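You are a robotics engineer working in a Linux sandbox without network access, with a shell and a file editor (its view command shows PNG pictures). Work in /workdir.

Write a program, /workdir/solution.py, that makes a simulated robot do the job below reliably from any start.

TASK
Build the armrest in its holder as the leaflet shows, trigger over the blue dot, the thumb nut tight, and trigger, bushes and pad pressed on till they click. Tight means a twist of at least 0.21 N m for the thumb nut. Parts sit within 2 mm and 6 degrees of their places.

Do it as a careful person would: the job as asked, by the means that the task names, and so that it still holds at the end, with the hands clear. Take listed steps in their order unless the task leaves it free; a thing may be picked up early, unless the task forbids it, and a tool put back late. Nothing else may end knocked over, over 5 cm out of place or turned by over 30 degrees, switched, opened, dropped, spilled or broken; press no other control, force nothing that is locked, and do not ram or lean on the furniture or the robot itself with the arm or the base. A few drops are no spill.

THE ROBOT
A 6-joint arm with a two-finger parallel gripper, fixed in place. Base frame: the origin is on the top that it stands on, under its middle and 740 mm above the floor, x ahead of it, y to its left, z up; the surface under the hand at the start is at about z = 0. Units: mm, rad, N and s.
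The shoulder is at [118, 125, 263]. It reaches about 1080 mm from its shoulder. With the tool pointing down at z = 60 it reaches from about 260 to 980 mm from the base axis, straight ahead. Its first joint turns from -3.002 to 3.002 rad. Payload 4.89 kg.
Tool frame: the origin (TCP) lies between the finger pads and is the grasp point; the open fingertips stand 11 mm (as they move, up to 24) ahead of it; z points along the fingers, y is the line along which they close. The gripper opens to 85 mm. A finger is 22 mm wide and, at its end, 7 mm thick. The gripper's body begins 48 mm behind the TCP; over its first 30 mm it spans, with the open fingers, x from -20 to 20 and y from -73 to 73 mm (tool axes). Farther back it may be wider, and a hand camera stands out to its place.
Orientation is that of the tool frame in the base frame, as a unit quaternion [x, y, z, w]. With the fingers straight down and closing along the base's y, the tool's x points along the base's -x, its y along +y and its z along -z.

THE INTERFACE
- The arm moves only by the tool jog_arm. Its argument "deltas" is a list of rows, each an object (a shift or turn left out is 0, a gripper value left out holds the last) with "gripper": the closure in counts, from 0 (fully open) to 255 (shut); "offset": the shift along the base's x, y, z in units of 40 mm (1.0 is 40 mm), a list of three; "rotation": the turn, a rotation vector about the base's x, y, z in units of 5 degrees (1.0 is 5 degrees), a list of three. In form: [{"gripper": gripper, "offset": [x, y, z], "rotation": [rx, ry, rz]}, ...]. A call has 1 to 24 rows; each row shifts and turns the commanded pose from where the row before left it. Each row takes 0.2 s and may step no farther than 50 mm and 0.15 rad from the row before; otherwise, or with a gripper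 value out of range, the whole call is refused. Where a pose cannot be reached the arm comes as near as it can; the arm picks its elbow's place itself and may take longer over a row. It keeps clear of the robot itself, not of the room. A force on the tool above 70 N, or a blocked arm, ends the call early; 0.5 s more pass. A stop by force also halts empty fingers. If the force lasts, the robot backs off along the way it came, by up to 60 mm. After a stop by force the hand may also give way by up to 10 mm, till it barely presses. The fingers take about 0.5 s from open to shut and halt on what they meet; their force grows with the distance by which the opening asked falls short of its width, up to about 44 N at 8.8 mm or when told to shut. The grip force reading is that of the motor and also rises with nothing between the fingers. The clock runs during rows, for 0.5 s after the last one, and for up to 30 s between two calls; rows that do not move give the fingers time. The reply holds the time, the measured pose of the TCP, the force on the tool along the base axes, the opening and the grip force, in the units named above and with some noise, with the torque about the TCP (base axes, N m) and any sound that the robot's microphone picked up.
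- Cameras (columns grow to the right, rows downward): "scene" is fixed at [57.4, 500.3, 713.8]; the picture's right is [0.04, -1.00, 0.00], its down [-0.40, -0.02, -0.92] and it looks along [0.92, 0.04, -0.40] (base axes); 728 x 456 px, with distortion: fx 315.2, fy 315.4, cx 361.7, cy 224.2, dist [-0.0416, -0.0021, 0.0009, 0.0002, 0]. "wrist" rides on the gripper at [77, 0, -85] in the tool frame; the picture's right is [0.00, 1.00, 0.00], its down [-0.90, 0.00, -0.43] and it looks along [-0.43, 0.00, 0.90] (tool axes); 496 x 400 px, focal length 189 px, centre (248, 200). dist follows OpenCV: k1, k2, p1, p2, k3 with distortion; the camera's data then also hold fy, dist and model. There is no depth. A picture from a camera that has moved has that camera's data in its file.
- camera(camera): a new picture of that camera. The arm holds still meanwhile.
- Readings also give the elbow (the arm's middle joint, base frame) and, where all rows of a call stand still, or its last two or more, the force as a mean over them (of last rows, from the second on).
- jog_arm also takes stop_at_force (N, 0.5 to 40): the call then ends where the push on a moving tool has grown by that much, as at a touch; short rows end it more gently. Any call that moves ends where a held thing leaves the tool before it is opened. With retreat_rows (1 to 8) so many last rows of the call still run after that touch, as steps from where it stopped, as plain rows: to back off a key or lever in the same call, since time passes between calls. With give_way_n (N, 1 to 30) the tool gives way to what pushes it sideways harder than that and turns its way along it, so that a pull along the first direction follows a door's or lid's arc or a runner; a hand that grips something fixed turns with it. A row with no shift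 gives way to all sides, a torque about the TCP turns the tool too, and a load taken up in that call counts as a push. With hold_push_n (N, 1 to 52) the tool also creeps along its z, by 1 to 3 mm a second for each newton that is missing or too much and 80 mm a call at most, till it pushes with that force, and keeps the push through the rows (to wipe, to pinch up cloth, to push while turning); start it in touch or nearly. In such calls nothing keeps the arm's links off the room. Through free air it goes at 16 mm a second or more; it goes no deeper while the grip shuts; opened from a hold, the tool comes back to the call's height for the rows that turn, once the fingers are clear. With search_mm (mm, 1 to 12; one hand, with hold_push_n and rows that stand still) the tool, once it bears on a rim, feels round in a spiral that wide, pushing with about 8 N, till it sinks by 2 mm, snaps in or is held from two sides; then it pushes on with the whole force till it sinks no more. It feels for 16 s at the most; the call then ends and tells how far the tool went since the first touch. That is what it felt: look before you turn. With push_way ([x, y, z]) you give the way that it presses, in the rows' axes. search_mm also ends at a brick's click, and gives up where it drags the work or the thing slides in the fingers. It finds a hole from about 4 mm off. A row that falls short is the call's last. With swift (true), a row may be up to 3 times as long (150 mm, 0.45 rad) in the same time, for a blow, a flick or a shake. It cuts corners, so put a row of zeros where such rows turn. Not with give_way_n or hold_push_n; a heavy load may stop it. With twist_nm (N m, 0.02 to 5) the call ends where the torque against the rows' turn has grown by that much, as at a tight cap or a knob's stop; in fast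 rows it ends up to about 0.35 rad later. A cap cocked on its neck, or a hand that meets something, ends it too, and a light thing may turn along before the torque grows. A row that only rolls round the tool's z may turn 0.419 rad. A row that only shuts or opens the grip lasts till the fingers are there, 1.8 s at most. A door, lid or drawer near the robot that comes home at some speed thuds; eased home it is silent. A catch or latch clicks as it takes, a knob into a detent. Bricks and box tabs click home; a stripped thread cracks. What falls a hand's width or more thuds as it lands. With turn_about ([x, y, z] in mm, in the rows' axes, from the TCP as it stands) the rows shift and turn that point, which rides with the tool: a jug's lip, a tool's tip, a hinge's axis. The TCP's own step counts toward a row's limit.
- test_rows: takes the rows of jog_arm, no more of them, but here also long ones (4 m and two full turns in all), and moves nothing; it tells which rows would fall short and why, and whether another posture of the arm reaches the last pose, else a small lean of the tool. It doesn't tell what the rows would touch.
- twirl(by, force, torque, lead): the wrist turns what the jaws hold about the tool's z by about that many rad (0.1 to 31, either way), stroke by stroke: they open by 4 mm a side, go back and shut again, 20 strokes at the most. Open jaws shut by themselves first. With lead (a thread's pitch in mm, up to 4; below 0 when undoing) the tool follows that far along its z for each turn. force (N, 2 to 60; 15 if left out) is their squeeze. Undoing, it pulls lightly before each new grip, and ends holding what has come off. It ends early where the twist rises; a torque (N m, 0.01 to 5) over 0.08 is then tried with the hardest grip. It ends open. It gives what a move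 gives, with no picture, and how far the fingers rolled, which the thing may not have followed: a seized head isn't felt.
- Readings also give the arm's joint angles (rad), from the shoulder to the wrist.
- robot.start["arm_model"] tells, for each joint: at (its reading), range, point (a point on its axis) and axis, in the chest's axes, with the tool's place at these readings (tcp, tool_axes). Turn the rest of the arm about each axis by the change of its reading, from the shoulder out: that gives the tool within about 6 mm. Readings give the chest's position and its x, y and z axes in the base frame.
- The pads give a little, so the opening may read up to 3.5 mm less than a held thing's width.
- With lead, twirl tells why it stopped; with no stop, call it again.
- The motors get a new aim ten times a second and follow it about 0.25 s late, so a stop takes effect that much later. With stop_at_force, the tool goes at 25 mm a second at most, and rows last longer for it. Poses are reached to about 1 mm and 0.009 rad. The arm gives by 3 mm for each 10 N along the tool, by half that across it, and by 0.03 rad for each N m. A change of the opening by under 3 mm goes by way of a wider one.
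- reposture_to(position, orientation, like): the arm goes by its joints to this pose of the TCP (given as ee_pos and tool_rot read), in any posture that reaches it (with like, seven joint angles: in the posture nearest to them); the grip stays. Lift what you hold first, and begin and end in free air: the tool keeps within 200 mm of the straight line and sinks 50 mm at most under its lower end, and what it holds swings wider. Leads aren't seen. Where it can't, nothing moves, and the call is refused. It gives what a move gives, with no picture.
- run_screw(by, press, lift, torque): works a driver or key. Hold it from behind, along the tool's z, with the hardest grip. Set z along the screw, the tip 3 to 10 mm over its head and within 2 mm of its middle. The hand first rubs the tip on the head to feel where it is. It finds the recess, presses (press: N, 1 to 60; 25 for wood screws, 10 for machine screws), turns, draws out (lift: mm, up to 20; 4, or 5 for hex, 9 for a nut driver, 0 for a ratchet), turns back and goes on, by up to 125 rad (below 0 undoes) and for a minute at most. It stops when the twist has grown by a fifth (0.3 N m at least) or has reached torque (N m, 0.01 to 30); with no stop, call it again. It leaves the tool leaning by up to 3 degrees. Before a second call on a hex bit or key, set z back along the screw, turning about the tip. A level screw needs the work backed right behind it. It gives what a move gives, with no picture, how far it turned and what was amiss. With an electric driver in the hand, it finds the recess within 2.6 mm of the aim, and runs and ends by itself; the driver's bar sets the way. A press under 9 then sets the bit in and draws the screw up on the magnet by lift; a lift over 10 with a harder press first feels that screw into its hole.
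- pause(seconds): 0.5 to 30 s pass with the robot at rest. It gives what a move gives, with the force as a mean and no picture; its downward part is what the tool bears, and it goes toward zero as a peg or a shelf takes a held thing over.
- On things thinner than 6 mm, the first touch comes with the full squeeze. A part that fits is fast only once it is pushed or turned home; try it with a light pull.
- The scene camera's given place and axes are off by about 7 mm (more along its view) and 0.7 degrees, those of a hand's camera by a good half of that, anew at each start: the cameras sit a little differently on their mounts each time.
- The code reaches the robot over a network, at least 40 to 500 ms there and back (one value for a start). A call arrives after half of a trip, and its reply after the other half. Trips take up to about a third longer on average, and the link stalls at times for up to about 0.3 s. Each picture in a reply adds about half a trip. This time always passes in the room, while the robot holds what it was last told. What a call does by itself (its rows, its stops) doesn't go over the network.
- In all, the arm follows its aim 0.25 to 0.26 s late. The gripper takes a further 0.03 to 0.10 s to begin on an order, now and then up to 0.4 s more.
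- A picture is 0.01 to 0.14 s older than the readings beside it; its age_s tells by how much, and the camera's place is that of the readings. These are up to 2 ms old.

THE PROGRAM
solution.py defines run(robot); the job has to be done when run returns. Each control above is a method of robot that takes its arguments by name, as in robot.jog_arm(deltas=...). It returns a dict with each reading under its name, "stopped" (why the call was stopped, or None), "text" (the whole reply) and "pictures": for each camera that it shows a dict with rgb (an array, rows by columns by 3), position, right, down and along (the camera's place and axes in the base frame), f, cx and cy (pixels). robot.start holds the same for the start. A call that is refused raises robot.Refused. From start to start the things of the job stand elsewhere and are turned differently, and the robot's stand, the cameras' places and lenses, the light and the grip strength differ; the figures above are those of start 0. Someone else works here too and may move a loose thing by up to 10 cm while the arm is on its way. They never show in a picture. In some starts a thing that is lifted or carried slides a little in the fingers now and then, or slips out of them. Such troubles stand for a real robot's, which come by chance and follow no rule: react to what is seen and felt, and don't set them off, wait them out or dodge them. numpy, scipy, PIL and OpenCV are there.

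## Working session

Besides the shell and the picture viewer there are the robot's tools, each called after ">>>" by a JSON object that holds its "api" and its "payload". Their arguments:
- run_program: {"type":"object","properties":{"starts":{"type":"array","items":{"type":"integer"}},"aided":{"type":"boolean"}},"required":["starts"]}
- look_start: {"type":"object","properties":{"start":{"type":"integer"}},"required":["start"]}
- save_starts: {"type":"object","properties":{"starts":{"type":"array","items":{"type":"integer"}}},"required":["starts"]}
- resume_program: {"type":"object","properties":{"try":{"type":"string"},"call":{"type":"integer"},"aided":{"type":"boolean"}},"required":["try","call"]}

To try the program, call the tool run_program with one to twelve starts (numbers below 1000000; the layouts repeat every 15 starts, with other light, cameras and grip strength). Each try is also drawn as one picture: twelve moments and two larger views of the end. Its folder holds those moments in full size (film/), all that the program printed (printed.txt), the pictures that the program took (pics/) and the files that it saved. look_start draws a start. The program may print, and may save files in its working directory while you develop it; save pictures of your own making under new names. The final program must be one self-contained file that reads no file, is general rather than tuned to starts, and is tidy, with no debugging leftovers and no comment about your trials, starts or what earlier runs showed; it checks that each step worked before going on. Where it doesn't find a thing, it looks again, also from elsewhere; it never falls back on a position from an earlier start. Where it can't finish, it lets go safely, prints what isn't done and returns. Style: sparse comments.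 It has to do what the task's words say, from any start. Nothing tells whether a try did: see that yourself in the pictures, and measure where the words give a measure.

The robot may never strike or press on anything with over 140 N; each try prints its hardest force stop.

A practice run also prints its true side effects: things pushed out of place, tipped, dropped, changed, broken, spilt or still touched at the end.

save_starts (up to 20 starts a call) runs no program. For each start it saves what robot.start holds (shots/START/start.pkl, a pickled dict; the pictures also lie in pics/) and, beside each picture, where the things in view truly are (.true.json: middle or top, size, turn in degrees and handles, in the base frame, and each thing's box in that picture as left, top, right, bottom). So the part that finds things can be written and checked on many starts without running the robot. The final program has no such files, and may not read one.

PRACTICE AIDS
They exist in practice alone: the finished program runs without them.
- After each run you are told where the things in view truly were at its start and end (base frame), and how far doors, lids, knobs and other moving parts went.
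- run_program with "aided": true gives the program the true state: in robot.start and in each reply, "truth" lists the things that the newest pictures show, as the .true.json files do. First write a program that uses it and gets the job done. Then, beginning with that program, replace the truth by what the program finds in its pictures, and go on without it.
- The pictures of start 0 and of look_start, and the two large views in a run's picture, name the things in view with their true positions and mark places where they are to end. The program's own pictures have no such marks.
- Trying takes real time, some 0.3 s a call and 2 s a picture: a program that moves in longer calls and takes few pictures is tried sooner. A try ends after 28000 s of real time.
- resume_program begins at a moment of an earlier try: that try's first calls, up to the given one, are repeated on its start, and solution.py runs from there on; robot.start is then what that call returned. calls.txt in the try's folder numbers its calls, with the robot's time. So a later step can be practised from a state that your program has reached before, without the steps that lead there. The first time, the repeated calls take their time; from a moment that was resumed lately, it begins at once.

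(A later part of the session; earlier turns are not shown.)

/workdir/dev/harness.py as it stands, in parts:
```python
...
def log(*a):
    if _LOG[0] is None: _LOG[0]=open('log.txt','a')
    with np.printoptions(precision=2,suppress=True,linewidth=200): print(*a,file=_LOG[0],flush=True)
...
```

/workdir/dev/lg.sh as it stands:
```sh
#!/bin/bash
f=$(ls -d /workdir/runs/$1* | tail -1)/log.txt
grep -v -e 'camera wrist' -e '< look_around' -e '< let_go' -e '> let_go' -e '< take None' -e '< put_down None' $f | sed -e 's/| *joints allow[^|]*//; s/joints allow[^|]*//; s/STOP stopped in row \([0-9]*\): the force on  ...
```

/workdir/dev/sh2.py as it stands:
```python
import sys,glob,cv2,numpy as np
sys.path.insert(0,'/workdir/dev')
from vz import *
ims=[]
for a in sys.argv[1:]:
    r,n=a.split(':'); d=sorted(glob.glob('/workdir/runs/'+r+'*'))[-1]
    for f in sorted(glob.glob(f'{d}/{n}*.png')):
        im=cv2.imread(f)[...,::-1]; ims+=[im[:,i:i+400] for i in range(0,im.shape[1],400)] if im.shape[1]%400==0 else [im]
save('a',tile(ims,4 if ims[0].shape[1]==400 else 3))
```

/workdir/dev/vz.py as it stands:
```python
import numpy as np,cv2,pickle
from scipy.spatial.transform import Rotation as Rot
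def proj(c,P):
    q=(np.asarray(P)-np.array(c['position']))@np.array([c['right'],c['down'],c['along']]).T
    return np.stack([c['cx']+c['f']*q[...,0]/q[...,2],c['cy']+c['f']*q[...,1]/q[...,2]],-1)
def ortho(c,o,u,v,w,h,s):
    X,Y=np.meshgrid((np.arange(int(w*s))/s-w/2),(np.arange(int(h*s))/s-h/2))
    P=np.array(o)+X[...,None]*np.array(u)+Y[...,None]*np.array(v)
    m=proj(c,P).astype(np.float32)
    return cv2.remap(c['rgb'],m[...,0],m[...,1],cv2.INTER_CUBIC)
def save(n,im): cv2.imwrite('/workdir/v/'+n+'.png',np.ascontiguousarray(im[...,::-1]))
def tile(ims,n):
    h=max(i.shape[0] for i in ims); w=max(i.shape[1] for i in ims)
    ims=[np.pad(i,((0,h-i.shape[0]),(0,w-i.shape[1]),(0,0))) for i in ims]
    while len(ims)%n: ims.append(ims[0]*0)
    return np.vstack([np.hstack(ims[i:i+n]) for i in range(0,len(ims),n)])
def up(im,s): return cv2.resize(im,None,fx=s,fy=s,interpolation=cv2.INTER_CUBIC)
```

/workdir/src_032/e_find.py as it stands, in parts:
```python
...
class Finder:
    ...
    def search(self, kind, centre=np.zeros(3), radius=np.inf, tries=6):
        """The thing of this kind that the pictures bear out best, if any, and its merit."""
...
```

```bash
cd /workdir; dev/lg.sh 032_start73 150 | grep -v "^#\|< search\|check_load\|height" | awk '/seat\(sleeve/{exit} {print}' | cut -c1-150 | head -150
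```

```text
> survey 
< recognise [4] <arm pad [810.95,328.14,4.38] up[-0.2,8.4]+ yaw-177.8> support 0.79 cpu3
< recognise [2] <pad bush [734.48,178.86,-0.89] up[-0.8,1]+ yaw85.8> support 0.78 cpu1
< recognise [4] <thumb nut [909.71,214.61,6.43] up[0.2,-29.3]+ yaw75.8> support 0.71 cpu3
walls [[ 0. 1. 0. 275.]
[ -1. 0. 0. 1535.]] lens [-5.26 -1.98 12.48]
<parts board [581.13,125.96,0.01] yaw175.0>
<sleeve board [1122.25,212.71,0] yaw-180.0>
<leaflet [860.25,-129.7,0] yaw-179.5>
<carton [1299.36,-131.96,0] yaw-176.1>
<grease tin [418.58,-132.47,0] yaw94.4>
<arm pad [810.46,329.28,3.26] up[-0.8,6]+ yaw179.6>
<sleeve [1125.57,111.53,12] yaw101.9>
<holder [859.74,258.96,0] yaw0.1>
<swivel plate [911.02,47.53,-0.2] yaw82.6>
<column [802.49,77.29,0] yaw-130.9>
<glide ring [498.26,213.79,23.8] yaw96.8>
<pad bush [732.49,179.28,-0.2] yaw84.7>
<pad bush [574.87,262.46,-0.2] yaw95.9>
<thumb nut [909.71,214.61,6.43] up[0.2,-29.3]+ yaw75.8>
<trigger [449.53,229.57,-0.3] yaw35.5>
<ball plunger [625.56,77.77,11.7] yaw49.6>
<ball plunger [546.58,74.48,11.7] yaw122.6>
<washer [672.15,122.99,24.63] up[0.9,0.5]+ yaw81.9>
< survey [4] cpu45
< find_dot None True <holder [859.74,258.96,0] yaw0.1>
==== checkpoint column after call 61 cpu 46
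> try_step seat(column,0)
> clear_site 
< plan_aside Plan(c1.7 w28 pt[0,0,6] tcp[0,0,26] lean31/0 open46.0/46.0 goal[496,380,0.3] yaw40.0) 
< plan_aside Plan(c1.6 w28 pt[0,0,6] tcp[0,0,26] lean31/0 open46.0/46.0 goal[376,500,0.3] yaw40.0) 
< plan_aside Plan(c3.8 w56 pt[0,0,14] tcp[-8.3,0,28.4] lean31/30 open74.0/74.0 goal[496,410,0.5] yaw0.0) 
< plan_aside Plan(c0.4 w56 pt[0,0,14] tcp[0,0,24.6] lean6/0 open74.0/74.0 goal[616,500,0.5] yaw0.0) 
> set_aside <arm pad [810.46,329.28,3.26] up[-0.8,6]+ yaw179.6>
> study <arm pad [810.46,329.28,3.26] up[-0.8,6]+ yaw179.6>
< recognise [4] <arm pad [811.1,327.92,4.65] up[-0.2,9.3]+ yaw-177.8> support 0.78 cpu4
< study [4] cpu4
< plan_aside Plan(c0.5 w56 pt[0,0,14] tcp[0,0,24.6] lean9/0 open74.0/74.0 goal[616,500,0.5] yaw0.0) 
> take <arm pad [811.1,327.92,4.65] up[-0.2,9.3]+ yaw-177.8> Plan(c0.5 w56 pt[0,0,14] tcp[0,0,24.6] lean9/0 open74.0/74.0 goal[616,500,0.5] yaw0.0) [4
> comes_free 25.00
< comes_free True 
> draw_in 
< draw_in None 
> put_down [616,500,0.5] yaw0.0
< set_aside True cpu4
< plan_aside Plan(c0.1 w30 pt[0,0,8] tcp[0,0,27.3] lean2/0 open48.0/48.0 goal[316,530,0.3] yaw40.0) 
< plan_aside Plan(c0.1 w30 pt[0,0,8] tcp[0,0,27.3] lean2/0 open48.0/48.0 goal[316,530,0.3] yaw40.0) 
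< plan_aside Plan(c0.4 w44 pt[0,0,3.5] tcp[0,0,22.7] lean0/0 open62.0/62.0 goal[436,380,0.3] yaw0.0) 
< plan_aside Plan(c0.4 w44 pt[0,0,3.5] tcp[0,0,22.7] lean0/0 open62.0/62.0 goal[436,380,0.3] yaw0.0) 
< plan_aside Plan(c2.6 w24 pt[0,0,1.25] tcp[0,0,22] lean1/0 open42.0/42.0 goal[346,500,2.8] yaw40.0) 
< plan_aside Plan(c2.6 w24 pt[0,0,1.25] tcp[0,0,22] lean1/0 open42.0/42.0 goal[406,410,2.8] yaw40.0) 
< plan_aside Plan(c9.4 w8 pt[0,0,102] tcp[0,12.8,114.8] lean45/45 open26.0/26.0 goal[432.78,374.42,0.5] yaw60.0) 
< plan_aside Plan(c9.4 w8 pt[0,0,102] tcp[0,12.8,114.8] lean45/45 open26.0/26.0 goal[432.78,374.42,0.5] yaw60.0) 
> set_aside <sleeve [1125.57,111.53,12] yaw101.9>
> study <sleeve [1125.57,111.53,12] yaw101.9>
< recognise [2] <sleeve [1125.46,111.94,12] yaw101.8> support 0.70 cpu2
< study [2] cpu2
< plan_aside Plan(c9.4 w8 pt[0,0,102] tcp[0,12.8,114.8] lean45/45 open26.0/26.0 goal[432.78,374.42,0.5] yaw60.0) 
> take <sleeve [1125.46,111.94,12] yaw101.8> Plan(c9.4 w8 pt[0,0,102] tcp[0,12.8,114.8] lean45/45 open26.0/26.0 goal[432.78,374.42,0.5] yaw60.0) [2]
> comes_free 25.00
< comes_free True 
> draw_in 
< draw_in None 
> put_down [432.78,374.42,0.5] yaw60.0
< set_aside True cpu3
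< clear_site None cpu9
> study <column [802.49,77.29,0] yaw-130.9>
< recognise [2] <column [802.93,76.99,0] yaw-129.1> support 0.56 cpu3
< study [2] cpu3
< plan_build Plan(c0.3 w21 pt[0,0,105] tcp[0,0,113.9] lean0/0 open39.0/39.0 goal[859.74,258.96,8] yaw0.1) 
> take <column [802.93,76.99,0] yaw-129.1> Plan(c0.3 w21 pt[0,0,105] tcp[0,0,113.9] lean0/0 open39.0/39.0 goal[859.74,258.96,8] yaw0.1) [2]
> comes_free 25.00
< comes_free True 
> draw_in 
< draw_in None 
> insert seat(column,0)
> lose <column [834.62,147.01,85.34] up[0.3,0.4]+ yaw30.3> [834.9,147.5,145.3]
< lose None 
! insert SETBACK the column slipped out of the fingers
! try_step SETBACK the column slipped out of the fingers
> recover 
< recover None 
> try_step seat(column,0)
> seek column
< recognise [] <column [862.61,253.25,9.12] up[-5.4,11]+ yaw1.1> support 0.08 cpu12
< recognise [4] <column [917.78,269.54,-7.5] up[-57.3,-0.1]- yaw-89.9> support 0.80 cpu11
< seek <column [917.78,269.54,-7.5] up[-57.3,-0.1]- yaw-89.9> cpu34
> clear_site 
< plan_aside Plan(c1.5 w28 pt[0,0,6] tcp[0,0,26] lean28/0 open46.0/46.0 goal[406,410,0.3] yaw40.0) 
< plan_aside Plan(c1.5 w28 pt[0,0,6] tcp[0,0,26] lean28/0 open46.0/46.0 goal[286,380,0.3] yaw40.0) 
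< plan_aside Plan(c0.0 w30 pt[0,0,8] tcp[0,0,27.3] lean0/0 open48.0/48.0 goal[406,410,0.3] yaw40.0) 
< plan_aside Plan(c0.0 w30 pt[0,0,8] tcp[0,0,27.3] lean0/0 open48.0/48.0 goal[286,380,0.3] yaw40.0) 
< plan_aside Plan(c0.4 w44 pt[0,0,3.5] tcp[0,0,22.7] lean0/0 open62.0/62.0 goal[436,380,0.3] yaw0.0) 
< plan_aside Plan(c0.4 w44 pt[0,0,3.5] tcp[0,0,22.7] lean0/0 open62.0/62.0 goal[586,380,0.3] yaw0.0) 
< plan_aside Plan(c2.6 w24 pt[0,0,1.25] tcp[0,0,22] lean1/0 open42.0/42.0 goal[346,500,2.8] yaw40.0) 
< plan_aside Plan(c2.6 w24 pt[0,0,1.25] tcp[0,0,22] lean1/0 open42.0/42.0 goal[286,380,2.8] yaw40.0) 
< clear_site None cpu1
> study <column [917.78,269.54,-7.5] up[-57.3,-0.1]- yaw-89.9>
< recognise [] <column [917.78,269.54,-7.5] up[-57.3,-0.1]- yaw-89.9> support 0.00 cpu9
> lose <column [917.78,269.54,-7.5] up[-57.3,-0.1]- yaw-89.9> [857.8,269.4,-7.5]
< lose None 
! study SETBACK the column is not where it was
! try_step SETBACK the column is not where it was
> recover 
< recover None 
> try_step seat(column,0)
> seek column
< recognise [] <column [853.79,264.62,10] up[8.5,-8.7]+ yaw0.2> support 0.15 cpu11
< recognise [] <column [697.89,38.9,8] yaw-162.8> support 0.09 cpu16
< recognise [] <column [854.33,247.32,24] yaw-0.9> support 0.10 cpu21
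< recognise [] <column [861.72,268.78,38.15] yaw-0.5> support 0.12 cpu19
< recognise [] <column [857.39,250.19,7.52] up[1.9,16.2]+ yaw-0.0> support 0.10 cpu14
< recognise [] <column [781.18,8.66,18.46] up[-55.8,-12.9]+ yaw100.9> support 0.14 cpu14
! seek SETBACK the column is not to be found
! try_step SETBACK the column is not to be found
> recover 
< recover None 
> try_step seat(column,0)
> seek column
< recognise [] <column [863.57,259.64,27.41] yaw-2.0> support 0.09 cpu18
< recognise [] <column [857.49,252.73,16.15] up[2.4,15.3]+ yaw-0.0> support 0.12 cpu14
< recognise [] <column [781.88,7.96,30.8] up[-54.7,-17.1]- yaw166.8> support 0.30 cpu12
< recognise [4] <column [668.77,-29.12,23.46] up[55,16.2]- yaw-73.3> support 0.71 cpu7
< seek <column [668.77,-29.12,23.46] up[55,16.2]- yaw-73.3> cpu80
> clear_site 
< plan_aside Plan(c1.5 w28 pt[0,0,6] tcp[0,0,26] lean28/0 open46.0/46.0 goal[406,410,0.3] yaw40.0) 
< plan_aside Plan(c1.5 w28 pt[0,0,6] tcp[0,0,26] lean28/0 open46.0/46.0 goal[286,380,0.3] yaw40.0) 
< plan_aside Plan(c0.0 w30 pt[0,0,8] tcp[0,0,27.3] lean0/0 open48.0/48.0 goal[406,410,0.3] yaw40.0) 
< plan_aside Plan(c0.0 w30 pt[0,0,8] tcp[0,0,27.3] lean0/0 open48.0/48.0 goal[286,380,0.3] yaw40.0) 
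< plan_aside Plan(c0.4 w44 pt[0,0,3.5] tcp[0,0,22.7] lean0/0 open62.0/62.0 goal[436,380,0.3] yaw0.0) 
< plan_aside Plan(c0.4 w44 pt[0,0,3.5] tcp[0,0,22.7] lean0/0 open62.0/62.0 goal[586,380,0.3] yaw0.0) 
< plan_aside Plan(c2.6 w24 pt[0,0,1.25] tcp[0,0,22] lean1/0 open42.0/42.0 goal[346,500,2.8] yaw40.0) 
< plan_aside Plan(c2.6 w24 pt[0,0,1.25] tcp[0,0,22] lean1/0 open42.0/42.0 goal[286,380,2.8] yaw40.0) 
< clear_site None cpu1
> study <column [668.77,-29.12,23.46] up[55,16.2]- yaw-73.3>
< recognise [4] <column [669,-29.1,23.25] up[55,16.2]- yaw-73.3> support 0.74 cpu7
< study [4] cpu7
< plan_build None 
> set_aside <column [669,-29.1,23.25] up[55,16.2]- yaw-73.3> [4]
< plan_aside Plan(c18.3 w46 pt[0,0,60] tcp[0,-19.4,60] lean39/0 open52.0/64.0 goal[316,440,10.9] up[0,57.3]- yaw0.0) cpu1
> take <column [669,-29.1,23.25] up[55,16.2]- yaw-73.3> Plan(c18.3 w46 pt[0,0,60] tcp[0,-19.4,60] lean39/0 open52.0/64.0 goal[316,440,10.9] up[0,57.3]
> comes_free 25.00
< comes_free True 
> draw_in 
< draw_in None 
> put_down [316,440,10.9] up[0,57.3]- yaw0.0
< set_aside True cpu2
< try_step None cpu89
> try_step seat(column,0)
> clear_site 
```

```bash
cd /workdir; dev/lg.sh 032_start77 190 | awk '/^#368/{f=1} f' | head -70 | cut -c1-175; cd dev; python3 sh2.py 032_start77:o357_recog 032_start77:o349_sits 2>&1 | tail -3; ls ../runs/032_start77 | tr '\n' ' ' | cut -c1-1500
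```

```text
#368 3r d=[2.6,-2.9,31.6] g164 -> t687.7 p[849.4,147.3,204.6] F[-0.8,0.3,0.7] w30.0 
! take SETBACK the fingers missed the ball plunger
! try_step SETBACK the fingers missed the ball plunger
> recover 
< recover None 
> try_step seat(ball plunger,28.0)
> undone <ball plunger [836.61,161.3,143.11] up[24.5,-24.6]+ yaw-45.2> seat(ball plunger,28.0)
< undone False 
> study <ball plunger [836.61,161.3,143.11] up[24.5,-24.6]+ yaw-45.2>
#369 1r d=[0,0,0] g0 -> t688.9 p[849.4,147.2,204.4] F[0.2,0.7,0.7] w85.2 
#370 4r d=[7.3,-19.5,-15.7] g0 -> t690.4 p[856.9,127.5,190] F[-0.2,0.6,0.2] w85.2 
#372 15r d=[-44.8,-6.7,-16.9] g0 -> t694.3 p[812.8,121.1,172.1] F[0.3,0.2,0.3] w85.2 
< search [<ball plunger [832.44,159.99,143.78] up[43.1,-0.6]+ yaw-137.1>,0.86] cpu4
#374 20r d=[46.5,-2.4,-0.2] g0 -> t703.1 p[858.4,118.8,171.5] F[0.4,0.2,-0.3] w85.2 
#376 24r d=[-34.2,27.3,63.7] g0 -> t708.8 p[824.5,146,237.2] F[0.4,-0.7,0.6] w85.2 
#377 1r d=[6.5,1.3,-35.2] g0 -> t709.5 p[830.8,146.9,201.1] F[0.4,-1.4,0.2] w85.2 
< search [<ball plunger [832.31,159.83,143.2] up[43.2,-0.4]+ yaw115.3>,0.87] cpu4
< recognise [4] <ball plunger [832.31,159.83,143.2] up[43.2,-0.4]+ yaw115.3> support 0.66 cpu10
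< study [4] cpu10
< plan_build Plan(c8.9 w12 pt[0,0,8] tcp[-10.7,0,29.3] lean4/45 open30.0/30.0 goal[837.79,160,139.99] up[-0.1,-0.3]+ yaw-0.1) 
> take <ball plunger [832.31,159.83,143.2] up[43.2,-0.4]+ yaw115.3> Plan(c8.9 w12 pt[0,0,8] tcp[-10.7,0,29.3] lean4/45 open30.0/30.0 goal[837.79,160,139.99] up[-0.1,-0.3]+ yaw
#379 19r d=[18.5,12.4,6.8] g0 -> t719.5 p[849.3,160,207.2] F[0.7,0.4,-0.5] w85.2 
#380 1r d=[0,0,0] g164 -> t720.6 p[849.2,159.6,207.3] F[-0.3,0,0.1] w31.0 
#382 2r d=[-0.1,-0.3,-4.3] g164 -> t721.8 p[849.3,159.5,203.1] F[1.1,0.4,0] w31.0 
#383 6r d=[-2.2,-0.2,-28.1] g164 {'saf': 6} -> t723.5 p[846.4,159.4,175.3] F[-0.8,1.1,-0.3] w31.0 
#384 2r d=[0.6,-0.1,-2.3] g164 -> t724.7 p[847.7,159.5,173] F[1.3,-0.4,0.1] w31.0 
#385 1r d=[-0.4,-0.1,0] g164 -> t725.5 p[846.8,158.9,173.1] F[0,-0.6,0.2] w31.0 
#386 1r d=[0.1,0.1,0] g164 -> t726.2 p[846.7,159,172.9] F[-0.6,-0.5,1] w31.0 
#387 1r d=[0,0,0] g255 -> t727.2 p[846.8,159,172.9] F[0.4,-0.1,-1.1] w11.0 gf36.8 
#388 2r d=[0,0,0] g255 -> t728.2 p[846.8,159,172.9] F[1.1,-0.5,-1.2] w11.0 gf36.7 
> comes_free 25.00
#389 4r d=[0,0,25] g255 {'saf': 20} -> t729.7 p[847.3,159.5,197.3] F[-0.7,-0.5,-0.7] w11.0 gf37.1 
#390 4r d=[0,0,0] g255 -> t731.1 p[847.3,159.5,197.2] F[0,-0.7,-0.6] w11.0 gf36.5 
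< comes_free True 
> draw_in 
< draw_in None 
> insert seat(ball plunger,28.0)
#391 13r d=[-20.8,0,3] g255 -> t734.2 p[826.7,158.8,270.7] F[-0.1,0.1,-1.8] w0.1 gf29.6 STOP stopped in row 13: the held thing left the tool; the commanded pose is | heard: th
> lose <ball plunger [838.26,159.31,239.31] up[-0.7,-0.3]+ yaw-0.2> [838.2,159.3,247]
< lose None 
! insert SETBACK the ball plunger slipped out of the fingers
! try_step SETBACK the ball plunger slipped out of the fingers
> recover 
< recover None 
> try_step seat(ball plunger,28.0)
> seek ball plunger
#392 1r d=[0,0,0] g0 -> t735.6 p[826.9,158.8,270.7] F[-0.3,0,0.4] w85.1 
#393 5r d=[-17.2,1.4,-13.6] g0 -> t737.4 p[808.8,160,256.7] F[-0.2,-0.5,-0.6] w85.1 
#395 20r d=[0.5,0.1,0.4] g0 -> t742.1 p[809.1,160.5,256.7] F[-0.5,0.3,-0.2] w85.1 
#397 7r d=[-14.3,-67.3,-26.2] g0 -> t744.4 p[795.4,93,231.6] F[0.4,1.7,-0.1] w85.1 
< search [<ball plunger [1117.59,485.48,11.86] up[42.2,28.2]- yaw-23.2>,0.77] cpu2
#399 17r d=[191.8,349.7,-51.6] g0 -> t751.2 p[986.8,443.4,181.2] F[-0.3,0.1,0.7] w85.1 
#401 24r d=[26.2,-44.9,-1.2] g0 -> t756.8 p[1013.7,397.5,178.9] F[-0.7,-0.6,0.1] w85.1 
#402 2r d=[2,-3.9,0] g0 -> t757.8 p[1014.6,394.1,178.5] F[-0.9,-0.1,0.3] w85.1 
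< search [<ball plunger [1126.12,490.93,8.75] up[0,0]- yaw45.1>,0.86] 
< recognise [2] <ball plunger [1126.12,490.93,8.75] up[0,0]- yaw45.1> support 0.78 cpu1
< seek <ball plunger [1126.12,490.93,8.75] up[0,0]- yaw45.1> cpu4
> undone <ball plunger [1126.12,490.93,8.75] up[0,0]- yaw45.1> seat(ball plunger,28.0)
> sits <ball plunger [781.52,160.43,135.56] up[-0.1,-0.2]+ yaw0.1> seat(ball plunger,-28.0)
#404 14r d=[-263.2,-217.2,3.5] g0 -> t762.2 p[752.1,176.8,182.1] F[-0.4,0.3,-1.6] w85.1 
#406 15r d=[34.4,28.4,-15.7] g0 -> t766.0 p[787,205.2,166.4] F[-0.2,-0.2,0.5] w85.1 
< follow None <sleeve [809.3,160.25,56.72] up[0,-0.2]+ yaw-0.0>
< sits True <ball plunger [781.01,159.57,135.37] up[-0.5,-0.3]+ yaw0.3> off[-0.3,-0.5,0.4] support 0.60
< undone False 
> study <ball plunger [1126.12,490.93,8.75] up[0,0]- yaw45.1>
#408 10r d=[230.9,191.1,6.4] g0 -> t768.8 p[1017.5,396.8,172.7] F[-0.2,-0.5,-0.4] w85.1 
#410 24r d=[-25.1,44,0] g0 -> t774.4 p[992.2,441.1,172.6] F[-0.1,0.2,-0.8] w85.1 
#411 2r d=[-2.3,3.5,0.1] g0 -> t775.3 p[989.7,444.9,173.6] F[-1,0.2,-0.1] w85.1 
< search [<ball plunger [1125.36,490.76,9.49] up[0,0]- yaw26.5>,0.89] cpu1
< recognise [2] <ball plunger [1125.36,490.76,9.49] up[0,0]- yaw26.5> support 0.80 cpu1
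    save('a',tile(ims,4 if ims[0].shape[1]==400 else 3))
                           ~~~^^^
IndexError: list index out of range
calls.txt ck_217.pkl ck_254.pkl ck_286.pkl ck_318.pkl ck_69.pkl film film.png log.txt o047_recog.png o051_recog.png o056_recog.png o060_recog.png o064_recog.png o068_recog.png o073_recog.png o086_load.png o100_recog.png o114_load.png o128_recog.png o144_recog.png o153_recog.png o162_recog.png o177_load.png o179_load.png o188_recog.png o201_load.png o203_load.png o216_sits.png o221_recog.png o234_load.png o236_load.png o241_load.png o253_sits.png o258_recog.png o271_load.png o273_load.png o285_sits.png o291_recog.png o304_load.png o306_load.png o317_sits.png o322_recog.png o335_load.png o337_load.png o348_sits.png o356_recog.png o378_recog.png o403_recog.png o407_sits.png o412_recog.png o417_recog.png o422_recog.png o427_recog.png o432_recog.png o441_recog.png o445_recog.png o450_recog.png pics printed.txt solution.py 
```

```bash
cd /workdir/dev; python3 sh2.py 032_start77:o335 032_start77:o337 032_start77:o348 032_start77:o356 032_start77:o378 2>&1 | tail -3
```

```text
(no output)
```

View /workdir/dev/v/a.png

```text
The path /workdir/dev/v/a.png does not exist. Please provide a valid path.
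```

View /workdir/v/a.png

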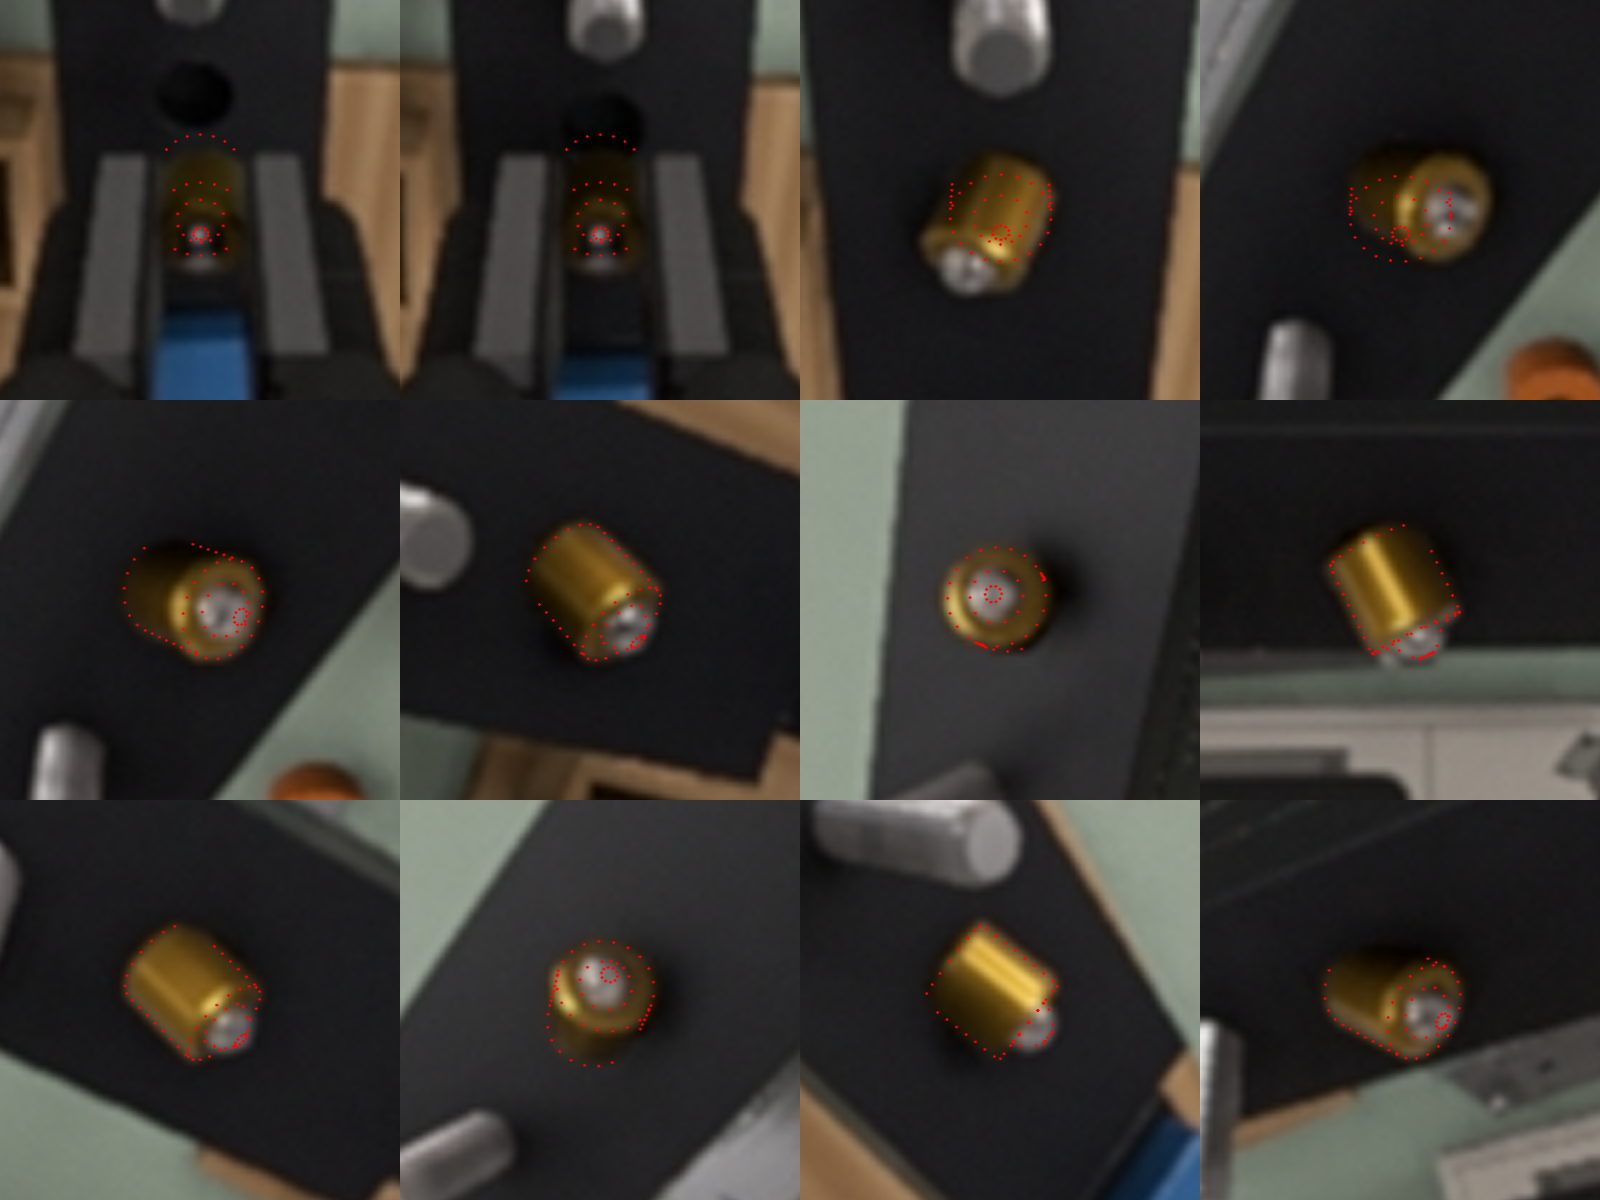

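```bash
cd /workdir/dev; cat > st1.py <<'E'
import re,glob,collections
rows=[]
for f in sorted(glob.glob('../runs/02[6-9]*/log.txt')+glob.glob('../runs/03*/log.txt')):
    L=open(f).read().split('\n'); i=0
    for i,l in enumerate(L):
        m=re.search(r'> take <([a-z ]+) .*Plan\(c([\d.]+) w(\d+) pt(\[[^]]*\]) tcp(\[[^]]*\]) lean(\d+)/(\d+)',l)
        if not m: continue
        w=None; out='ok'; slides=[]
        for k in range(i+1,len(L)):
            x=L[k]
            if '> take' in x or '> study' in x or '> sits' in x: break
            mm=re.search(r' g255 .* w([\d.]+) gf',x)
            if mm and w is None: w=float(mm.group(1))
            if 'slipped' in x: out='SLIP'
            if 'missed' in x: out='miss'
            if 'met something' in x: out='met'
            mm=re.search(r'check_load View held \[([^]]*)\].* nominal \[([^]]*)\].* support ([\d.]+)',x)
            if mm:
                a=[float(v) for v in mm.group(1).split(',')]; b=[float(v) for v in mm.group(2).split(',')]
                slides.append((round(sum((p-q)**2 for p,q in zip(a,b))**.5,1),float(mm.group(3))))
        rows.append((m.group(1),int(m.group(3)),w,out,float(m.group(2)),m.group(5),m.group(6),m.group(7),slides,f.split('/')[2]))
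by=collections.defaultdict(list)
for r in rows: by[r[0],r[1]].append(r)
for k,v in sorted(by.items()):
    ok=sorted(r[2] for r in v if r[3]=='ok' and r[2]); sl=[(r[2],r[4]) for r in v if r[3]=='SLIP']
    print(k,len(v),'ok w:',ok[:3],ok[len(ok)//2:len(ok)//2+1],ok[-2:],'SLIP',sl,'miss',sum(r[3]=='miss' for r in v),'met',sum(r[3]=='met' for r in v))
print()
for r in rows:
    if r[0] in('ball plunger','thumb nut','pad bush','trigger','washer','glide ring') and any(s>2.6 for s,_ in r[8]): print(r[0],r[2],r[3],r[5],r[6],r[7],r[8],r[9])
E
python3 st1.py
```

```text
('arm pad', 56) 77 ok w: [55.6, 55.7, 55.7] [56.1] [57.0, 57.3] SLIP [(55.9, 1.7), (56.5, 0.1), (56.5, 0.1), (55.9, 0.5), (56.2, 0.2), (55.9, 1.8)] miss 0 met 1
('ball plunger', 12) 135 ok w: [11.3, 11.4, 11.4] [12.0] [12.4, 12.4] SLIP [(12.1, 0.4), (11.9, 0.6), (11.8, 5.8), (11.8, 2.9), (11.6, 0.9), (11.5, 0.6), (12.1, 2.3), (11.8, 0.8), (11.0, 8.9)] miss 1 met 0
('column', 21) 29 ok w: [20.6, 20.7, 20.7] [21.1] [21.4, 21.4] SLIP [(21.3, 0.3), (21.2, 3.2), (20.8, 0.3)] miss 0 met 0
('column', 46) 20 ok w: [45.7, 45.8, 45.8] [45.9] [46.2, 46.3] SLIP [(45.7, 7.0)] miss 0 met 0
('glide ring', 36) 39 ok w: [33.9, 34.0, 34.2] [35.4] [36.2, 36.3] SLIP [] miss 0 met 0
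('pad bush', 30) 76 ok w: [28.6, 28.6, 28.7] [29.8] [30.2, 30.3] SLIP [(30.0, 0.1), (29.4, 0.0)] miss 0 met 0
('sleeve', 8) 13 ok w: [7.3, 7.5, 7.6] [7.6] [7.8, 7.9] SLIP [(7.3, 9.2), (7.6, 10.8), (7.6, 8.6), (7.5, 9.3)] miss 0 met 0
('sleeve', 44) 53 ok w: [43.6, 43.7, 43.8] [44.0] [44.2, 44.3] SLIP [(44.0, 1.0), (44.0, 1.0), (44.1, 0.9), (43.4, 1.0), (44.3, 1.0), (43.9, 1.5)] miss 0 met 0
('sleeve', 59) 6 ok w: [59.8, 59.8, 59.9] [59.9] [60.1, 60.1] SLIP [] miss 0 met 1
('swivel plate', 44) 72 ok w: [43.7, 43.8, 43.8] [44.0] [44.3, 44.3] SLIP [(44.1, 0.2), (44.1, 0.1), (44.2, 14.1), (43.9, 0.1), (44.0, 1.1), (44.1, 0.5), (44.0, 0.4), (44.0, 0.1), (44.3, 14.1), (44.0, 0.4)] miss 1 met 0
('thumb nut', 28) 96 ok w: [26.2, 26.2, 26.5] [27.5] [28.2, 28.3] SLIP [(26.8, 2.6), (27.0, 1.0), (28.0, 0.3), (26.9, 2.6)] miss 0 met 1
('trigger', 16) 4 ok w: [15.9, 15.9, 15.9] [15.9] [15.9, 16.0] SLIP [] miss 0 met 0
('trigger', 18) 3 ok w: [17.8, 17.9, 18.1] [17.9] [17.9, 18.1] SLIP [] miss 0 met 0
('trigger', 24) 40 ok w: [23.7, 23.7, 23.8] [24.0] [24.5, 24.5] SLIP [] miss 0 met 0
('washer', 24) 37 ok w: [22.4, 22.6, 22.6] [23.6] [24.2, 24.3] SLIP [(23.2, 1.4)] miss 0 met 0

trigger 23.8 ok [0.0, 0.0, 59.3] 0 0 [(0.4, 0.6), (0.2, 0.52), (3.1, 0.65)] 026_start36
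ball plunger 12.0 ok [0.0, 0.0, 28.6] 0 0 [(3.9, 0.37), (3.8, 0.4)] 027_start40
ball plunger 11.6 ok [4.0, 0.0, 30.6] 0 0 [(4.5, 0.47), (4.4, 0.45)] 027_start40
ball plunger 11.8 SLIP [-4.0, 0.0, 30.6] 0 0 [(5.8, 0.47), (5.7, 0.5)] 027_start40
ball plunger 12.1 ok [0.0, 0.0, 28.6] 1 1 [(2.8, 0.5), (2.7, 0.48)] 027_start46
thumb nut 27.5 ok [0.0, 0.0, 28.5] 0 1 [(11.7, 0.75)] 028_start45
washer 22.9 ok [0.0, 0.0, 22.0] 0 0 [(14.1, 0.54), (14.1, 0.2), (14.1, 0.15)] 029_start49
washer 22.8 ok [0.0, 0.0, 22.0] 0 0 [(0.8, 0.33), (0.9, 0.37), (3.6, 0.49), (3.5, 0.36), (3.4, 0.44), (3.4, 0.47), (3.3, 0.37)] 029_start54
pad bush 28.6 ok [0.0, 0.0, 27.3] 0 1 [(1.0, 0.7), (3.1, 0.75)] 029_start54
ball plunger 11.8 ok [7.5, 0.0, 30.6] 29 0 [(3.3, 0.55), (3.2, 0.58)] 029_start55
ball plunger 12.0 ok [7.5, 0.0, 28.6] 0 0 [(4.6, 0.43), (4.6, 0.4), (4.6, 0.44), (4.6, 0.39), (4.6, 0.45), (4.6, 0.39), (4.6, 0.32)] 029_start58
thumb nut 26.8 ok [0.0, 0.0, 26.0] 0 0 [(2.8, 0.62), (2.8, 0.62)] 029_start59
trigger 24.0 ok [0.0, 0.0, 59.3] 0 0 [(3.3, 0.56), (3.3, 0.53)] 029_start62
thumb nut 27.4 ok [0.0, 0.0, 26.0] 0 0 [(0.2, 0.49), (0.3, 0.53), (11.9, 0.72)] 029_start62
trigger 24.2 ok [0.0, 0.0, 59.3] 0 0 [(3.2, 0.72), (3.3, 0.67)] 031_start64
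thumb nut 27.9 ok [0.0, 0.0, 26.0] 0 0 [(0.8, 0.64), (0.8, 0.64), (12.3, 0.66)] 031_start65
ball plunger 11.8 ok [0.0, 0.0, 28.6] 2 0 [(5.7, 0.42), (5.7, 0.35)] 031_start68
thumb nut 26.9 ok [0.0, 0.0, 26.0] 21 0 [(3.9, 0.57), (3.9, 0.59)] 031_start70
ball plunger 12.2 ok [0.0, 0.0, 28.6] 3 0 [(4.8, 0.38), (4.8, 0.42)] 032_start77
pad bush 29.1 ok [0.0, 0.0, 27.3] 0 0 [(3.0, 0.63), (3.0, 0.77)] 032_start79
```

```bash
cd /workdir; grep -c "> turn_back" runs/03[12]*/log.txt | grep -v ":0"; for s in 90 71 72 73 74 76 78 79 81; do dev/lg.sh 032_start$s 140 | awk '/> tighten/{f=1} /< tighten/{f=0} f' | grep -v "^>" | head -5 | cut -c1-140; done 2>&1 | head -60
```

```text
runs/031_start63/log.txt:1
runs/031_start65/log.txt:1
runs/031_start70/log.txt:1
runs/032_start76/log.txt:1
runs/032_start78/log.txt:1
< height 7.08 
#499 twirl {'by': 18,'force': 15,'torque': 0.3,'lead': 1.25} -> t962.4 p[809.6,160.2,190.1] F[-0.4,-0.4,0.9] w41.2 | fingers rolled: 17.994 
#500 twirl {'by': 18,'force': 15,'torque': 0.3,'lead': 1.25} -> t1022.2 p[809.2,160.1,187.7] F[-0.3,-0.5,-0.4] w41.2 | fingers rolled: 16.05
#501 twirl {'by': 18,'force': 15,'torque': 0.3,'lead': 1.25} -> t1055.8 p[808.9,159.9,187.5] F[0,0,0.4] w41.2 STOP the twist at the wrist ro
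#502 3r d=[0,0,35] g131 -> t1057.0 p[808.7,159.7,222.1] F[-0.6,-0.1,-0.7] w41.2 
< height 6.87 
#364 twirl {'by': 18,'force': 15,'torque': 0.3,'lead': 1.25} -> t687.1 p[290.3,-338.2,186.9] F[1.1,-0.3,0.7] w41.1 | fingers rolled: 17.994 
#365 twirl {'by': 18,'force': 15,'torque': 0.3,'lead': 1.25} -> t746.2 p[291.1,-339.1,184.4] F[0,-0.4,0.8] w41.1 | fingers rolled: 16.057 | 
#366 twirl {'by': 18,'force': 15,'torque': 0.3,'lead': 1.25} -> t778.1 p[290.5,-339.7,183.9] F[-0.1,-0.1,0.3] w41.1 STOP the twist at the wr
#367 3r d=[0,0,35] g131 -> t779.4 p[290.3,-339.5,220] F[0.6,0.1,0.6] w41.1 
< height 7.73 
#460 twirl {'by': 18,'force': 15,'torque': 0.3,'lead': 1.25} -> t908.8 p[810.2,210.2,187.7] F[0.9,1.1,0] w40.6 | fingers rolled: 17.994 | st
#461 twirl {'by': 18,'force': 15,'torque': 0.3,'lead': 1.25} -> t974.8 p[808.7,210,185.3] F[0.1,-0.2,0.2] w40.6 | fingers rolled: 17.994 | s
#462 twirl {'by': 18,'force': 15,'torque': 0.3,'lead': 1.25} -> t999.1 p[808.9,209.8,185.4] F[0.5,0.5,-0.1] w40.6 STOP the twist at the wris
#463 3r d=[0,0,35] g133 -> t1000.3 p[807.8,210.5,220.3] F[0.5,0.5,0.3] w40.6 
< height 7.77 
#856 3r d=[0,0,2.4] g255 -> t1836.7 p[855.8,258.3,190.4] F[2.3,0.8,3.8] w26.6 gf27.7 
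#857 3r d=[0.4,0,1.4] g255 -> t1837.9 p[856.2,258.4,190.4] F[0.6,0.4,2.3] w26.6 gf27.7 
#858 3r d=[0.3,0,0] g255 -> t1839.1 p[856.2,258.4,190.4] F[1.5,-0.1,2.4] w26.6 gf28.0 
#859 twirl {'by': 18,'force': 15,'torque': 0.3,'lead': 1.25} -> t1900.3 p[858.1,258.5,189.9] F[-1.4,0.3,0.1] w41.0 | fingers rolled: 17.994 
< height 7.59 
#366 twirl {'by': 18,'force': 15,'torque': 0.3,'lead': 1.25} -> t694.9 p[810.2,59.2,186.3] F[0.8,-0.4,-0.7] w40.7 | fingers rolled: 17.994 |
#367 twirl {'by': 18,'force': 15,'torque': 0.3,'lead': 1.25} -> t764.9 p[810.9,59.1,186.3] F[0,0.3,0.3] w40.7 | fingers rolled: 17.994 | str
#368 twirl {'by': 18,'force': 15,'torque': 0.3,'lead': 1.25} -> t788.9 p[811,59.4,185.8] F[-0.5,-0.3,-0.3] w40.7 STOP the twist at the wrist
#369 3r d=[0,0,35] g133 -> t790.1 p[811.2,60.1,220] F[0.2,-0.2,-0.8] w40.7 
< height 7.68 
#373 twirl {'by': 18,'force': 15,'torque': 0.3,'lead': 1.25} -> t738.3 p[805.7,110.1,189.1] F[0.2,0.4,-0.6] w41.9 | fingers rolled: 17.994 |
#374 twirl {'by': 18,'force': 15,'torque': 0.3,'lead': 1.25} -> t798.0 p[806.7,111.1,190.6] F[-0.5,-0.2,0.1] w41.0 | fingers rolled: 16.057 
#375 twirl {'by': 18,'force': 15,'torque': 0.3,'lead': 1.25} -> t826.0 p[805,113.4,193.8] F[0.1,-1.3,-1.1] w0.0 gf27.0 STOP the grip shut on
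#376 3r d=[0,0,35] g255 -> t827.3 p[805,114.3,229.4] F[-0.2,-0.5,0.8] w0.0 gf27.2 
< height 7.02 
#399 twirl {'by': 18,'force': 15,'torque': 0.3,'lead': 1.25} -> t773.1 p[532.1,119.8,189.3] F[0,-0.4,-0.2] w40.6 | fingers rolled: 17.994 | 
#400 twirl {'by': 18,'force': 15,'torque': 0.3,'lead': 1.25} -> t842.7 p[534.9,119.2,190.3] F[0.2,-0.1,0.5] w40.6 | fingers rolled: 17.994 |
#401 twirl {'by': 18,'force': 15,'torque': 0.3,'lead': 1.25} -> t845.4 p[535,118.8,194] F[0.4,-0.1,-0.3] w0.0 gf27.1 STOP the jaws are shut,
#402 3r d=[0,0,35] g255 -> t846.8 p[534.2,119.6,229.7] F[0.4,-0.2,0.2] w0.0 gf26.5 
< height 7.43 
#514 twirl {'by': 18,'force': 15,'torque': 0.3,'lead': 1.25} -> t1012.1 p[757.6,-389.1,188.8] F[0.1,0.3,0.1] w40.7 | fingers rolled: 17.994 
#515 twirl {'by': 18,'force': 15,'torque': 0.3,'lead': 1.25} -> t1080.2 p[756,-388.1,186.6] F[0.6,-0.4,-0.5] w40.7 | fingers rolled: 17.994 
#516 twirl {'by': 18,'force': 15,'torque': 0.3,'lead': 1.25} -> t1103.1 p[756.3,-388.2,187] F[0,-0.3,1] w40.7 STOP the twist at the wrist ro
#517 3r d=[0,0,35] g133 -> t1104.3 p[755.4,-388.1,222.8] F[0.7,-1.4,0.1] w40.7 
< height 7.02 
#359 twirl {'by': 18,'force': 15,'torque': 0.3,'lead': 1.25} -> t653.2 p[810.3,210.3,187] F[0.2,0.4,0.4] w41.5 | fingers rolled: 17.994 | st
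#360 twirl {'by': 18,'force': 15,'torque': 0.3,'lead': 1.25} -> t714.3 p[809.5,210,185.5] F[1.1,0.2,-0.5] w41.5 | fingers rolled: 15.882 | s
#361 twirl {'by': 18,'force': 15,'torque': 0.3,'lead': 1.25} -> t747.0 p[809.2,209.6,185] F[0.1,0.5,0] w41.9 STOP the twist at the wrist ros
#362 3r d=[0,0,35] g129 -> t748.2 p[809.4,209.5,219.7] F[0.7,-0.4,-0.1] w41.9 
```

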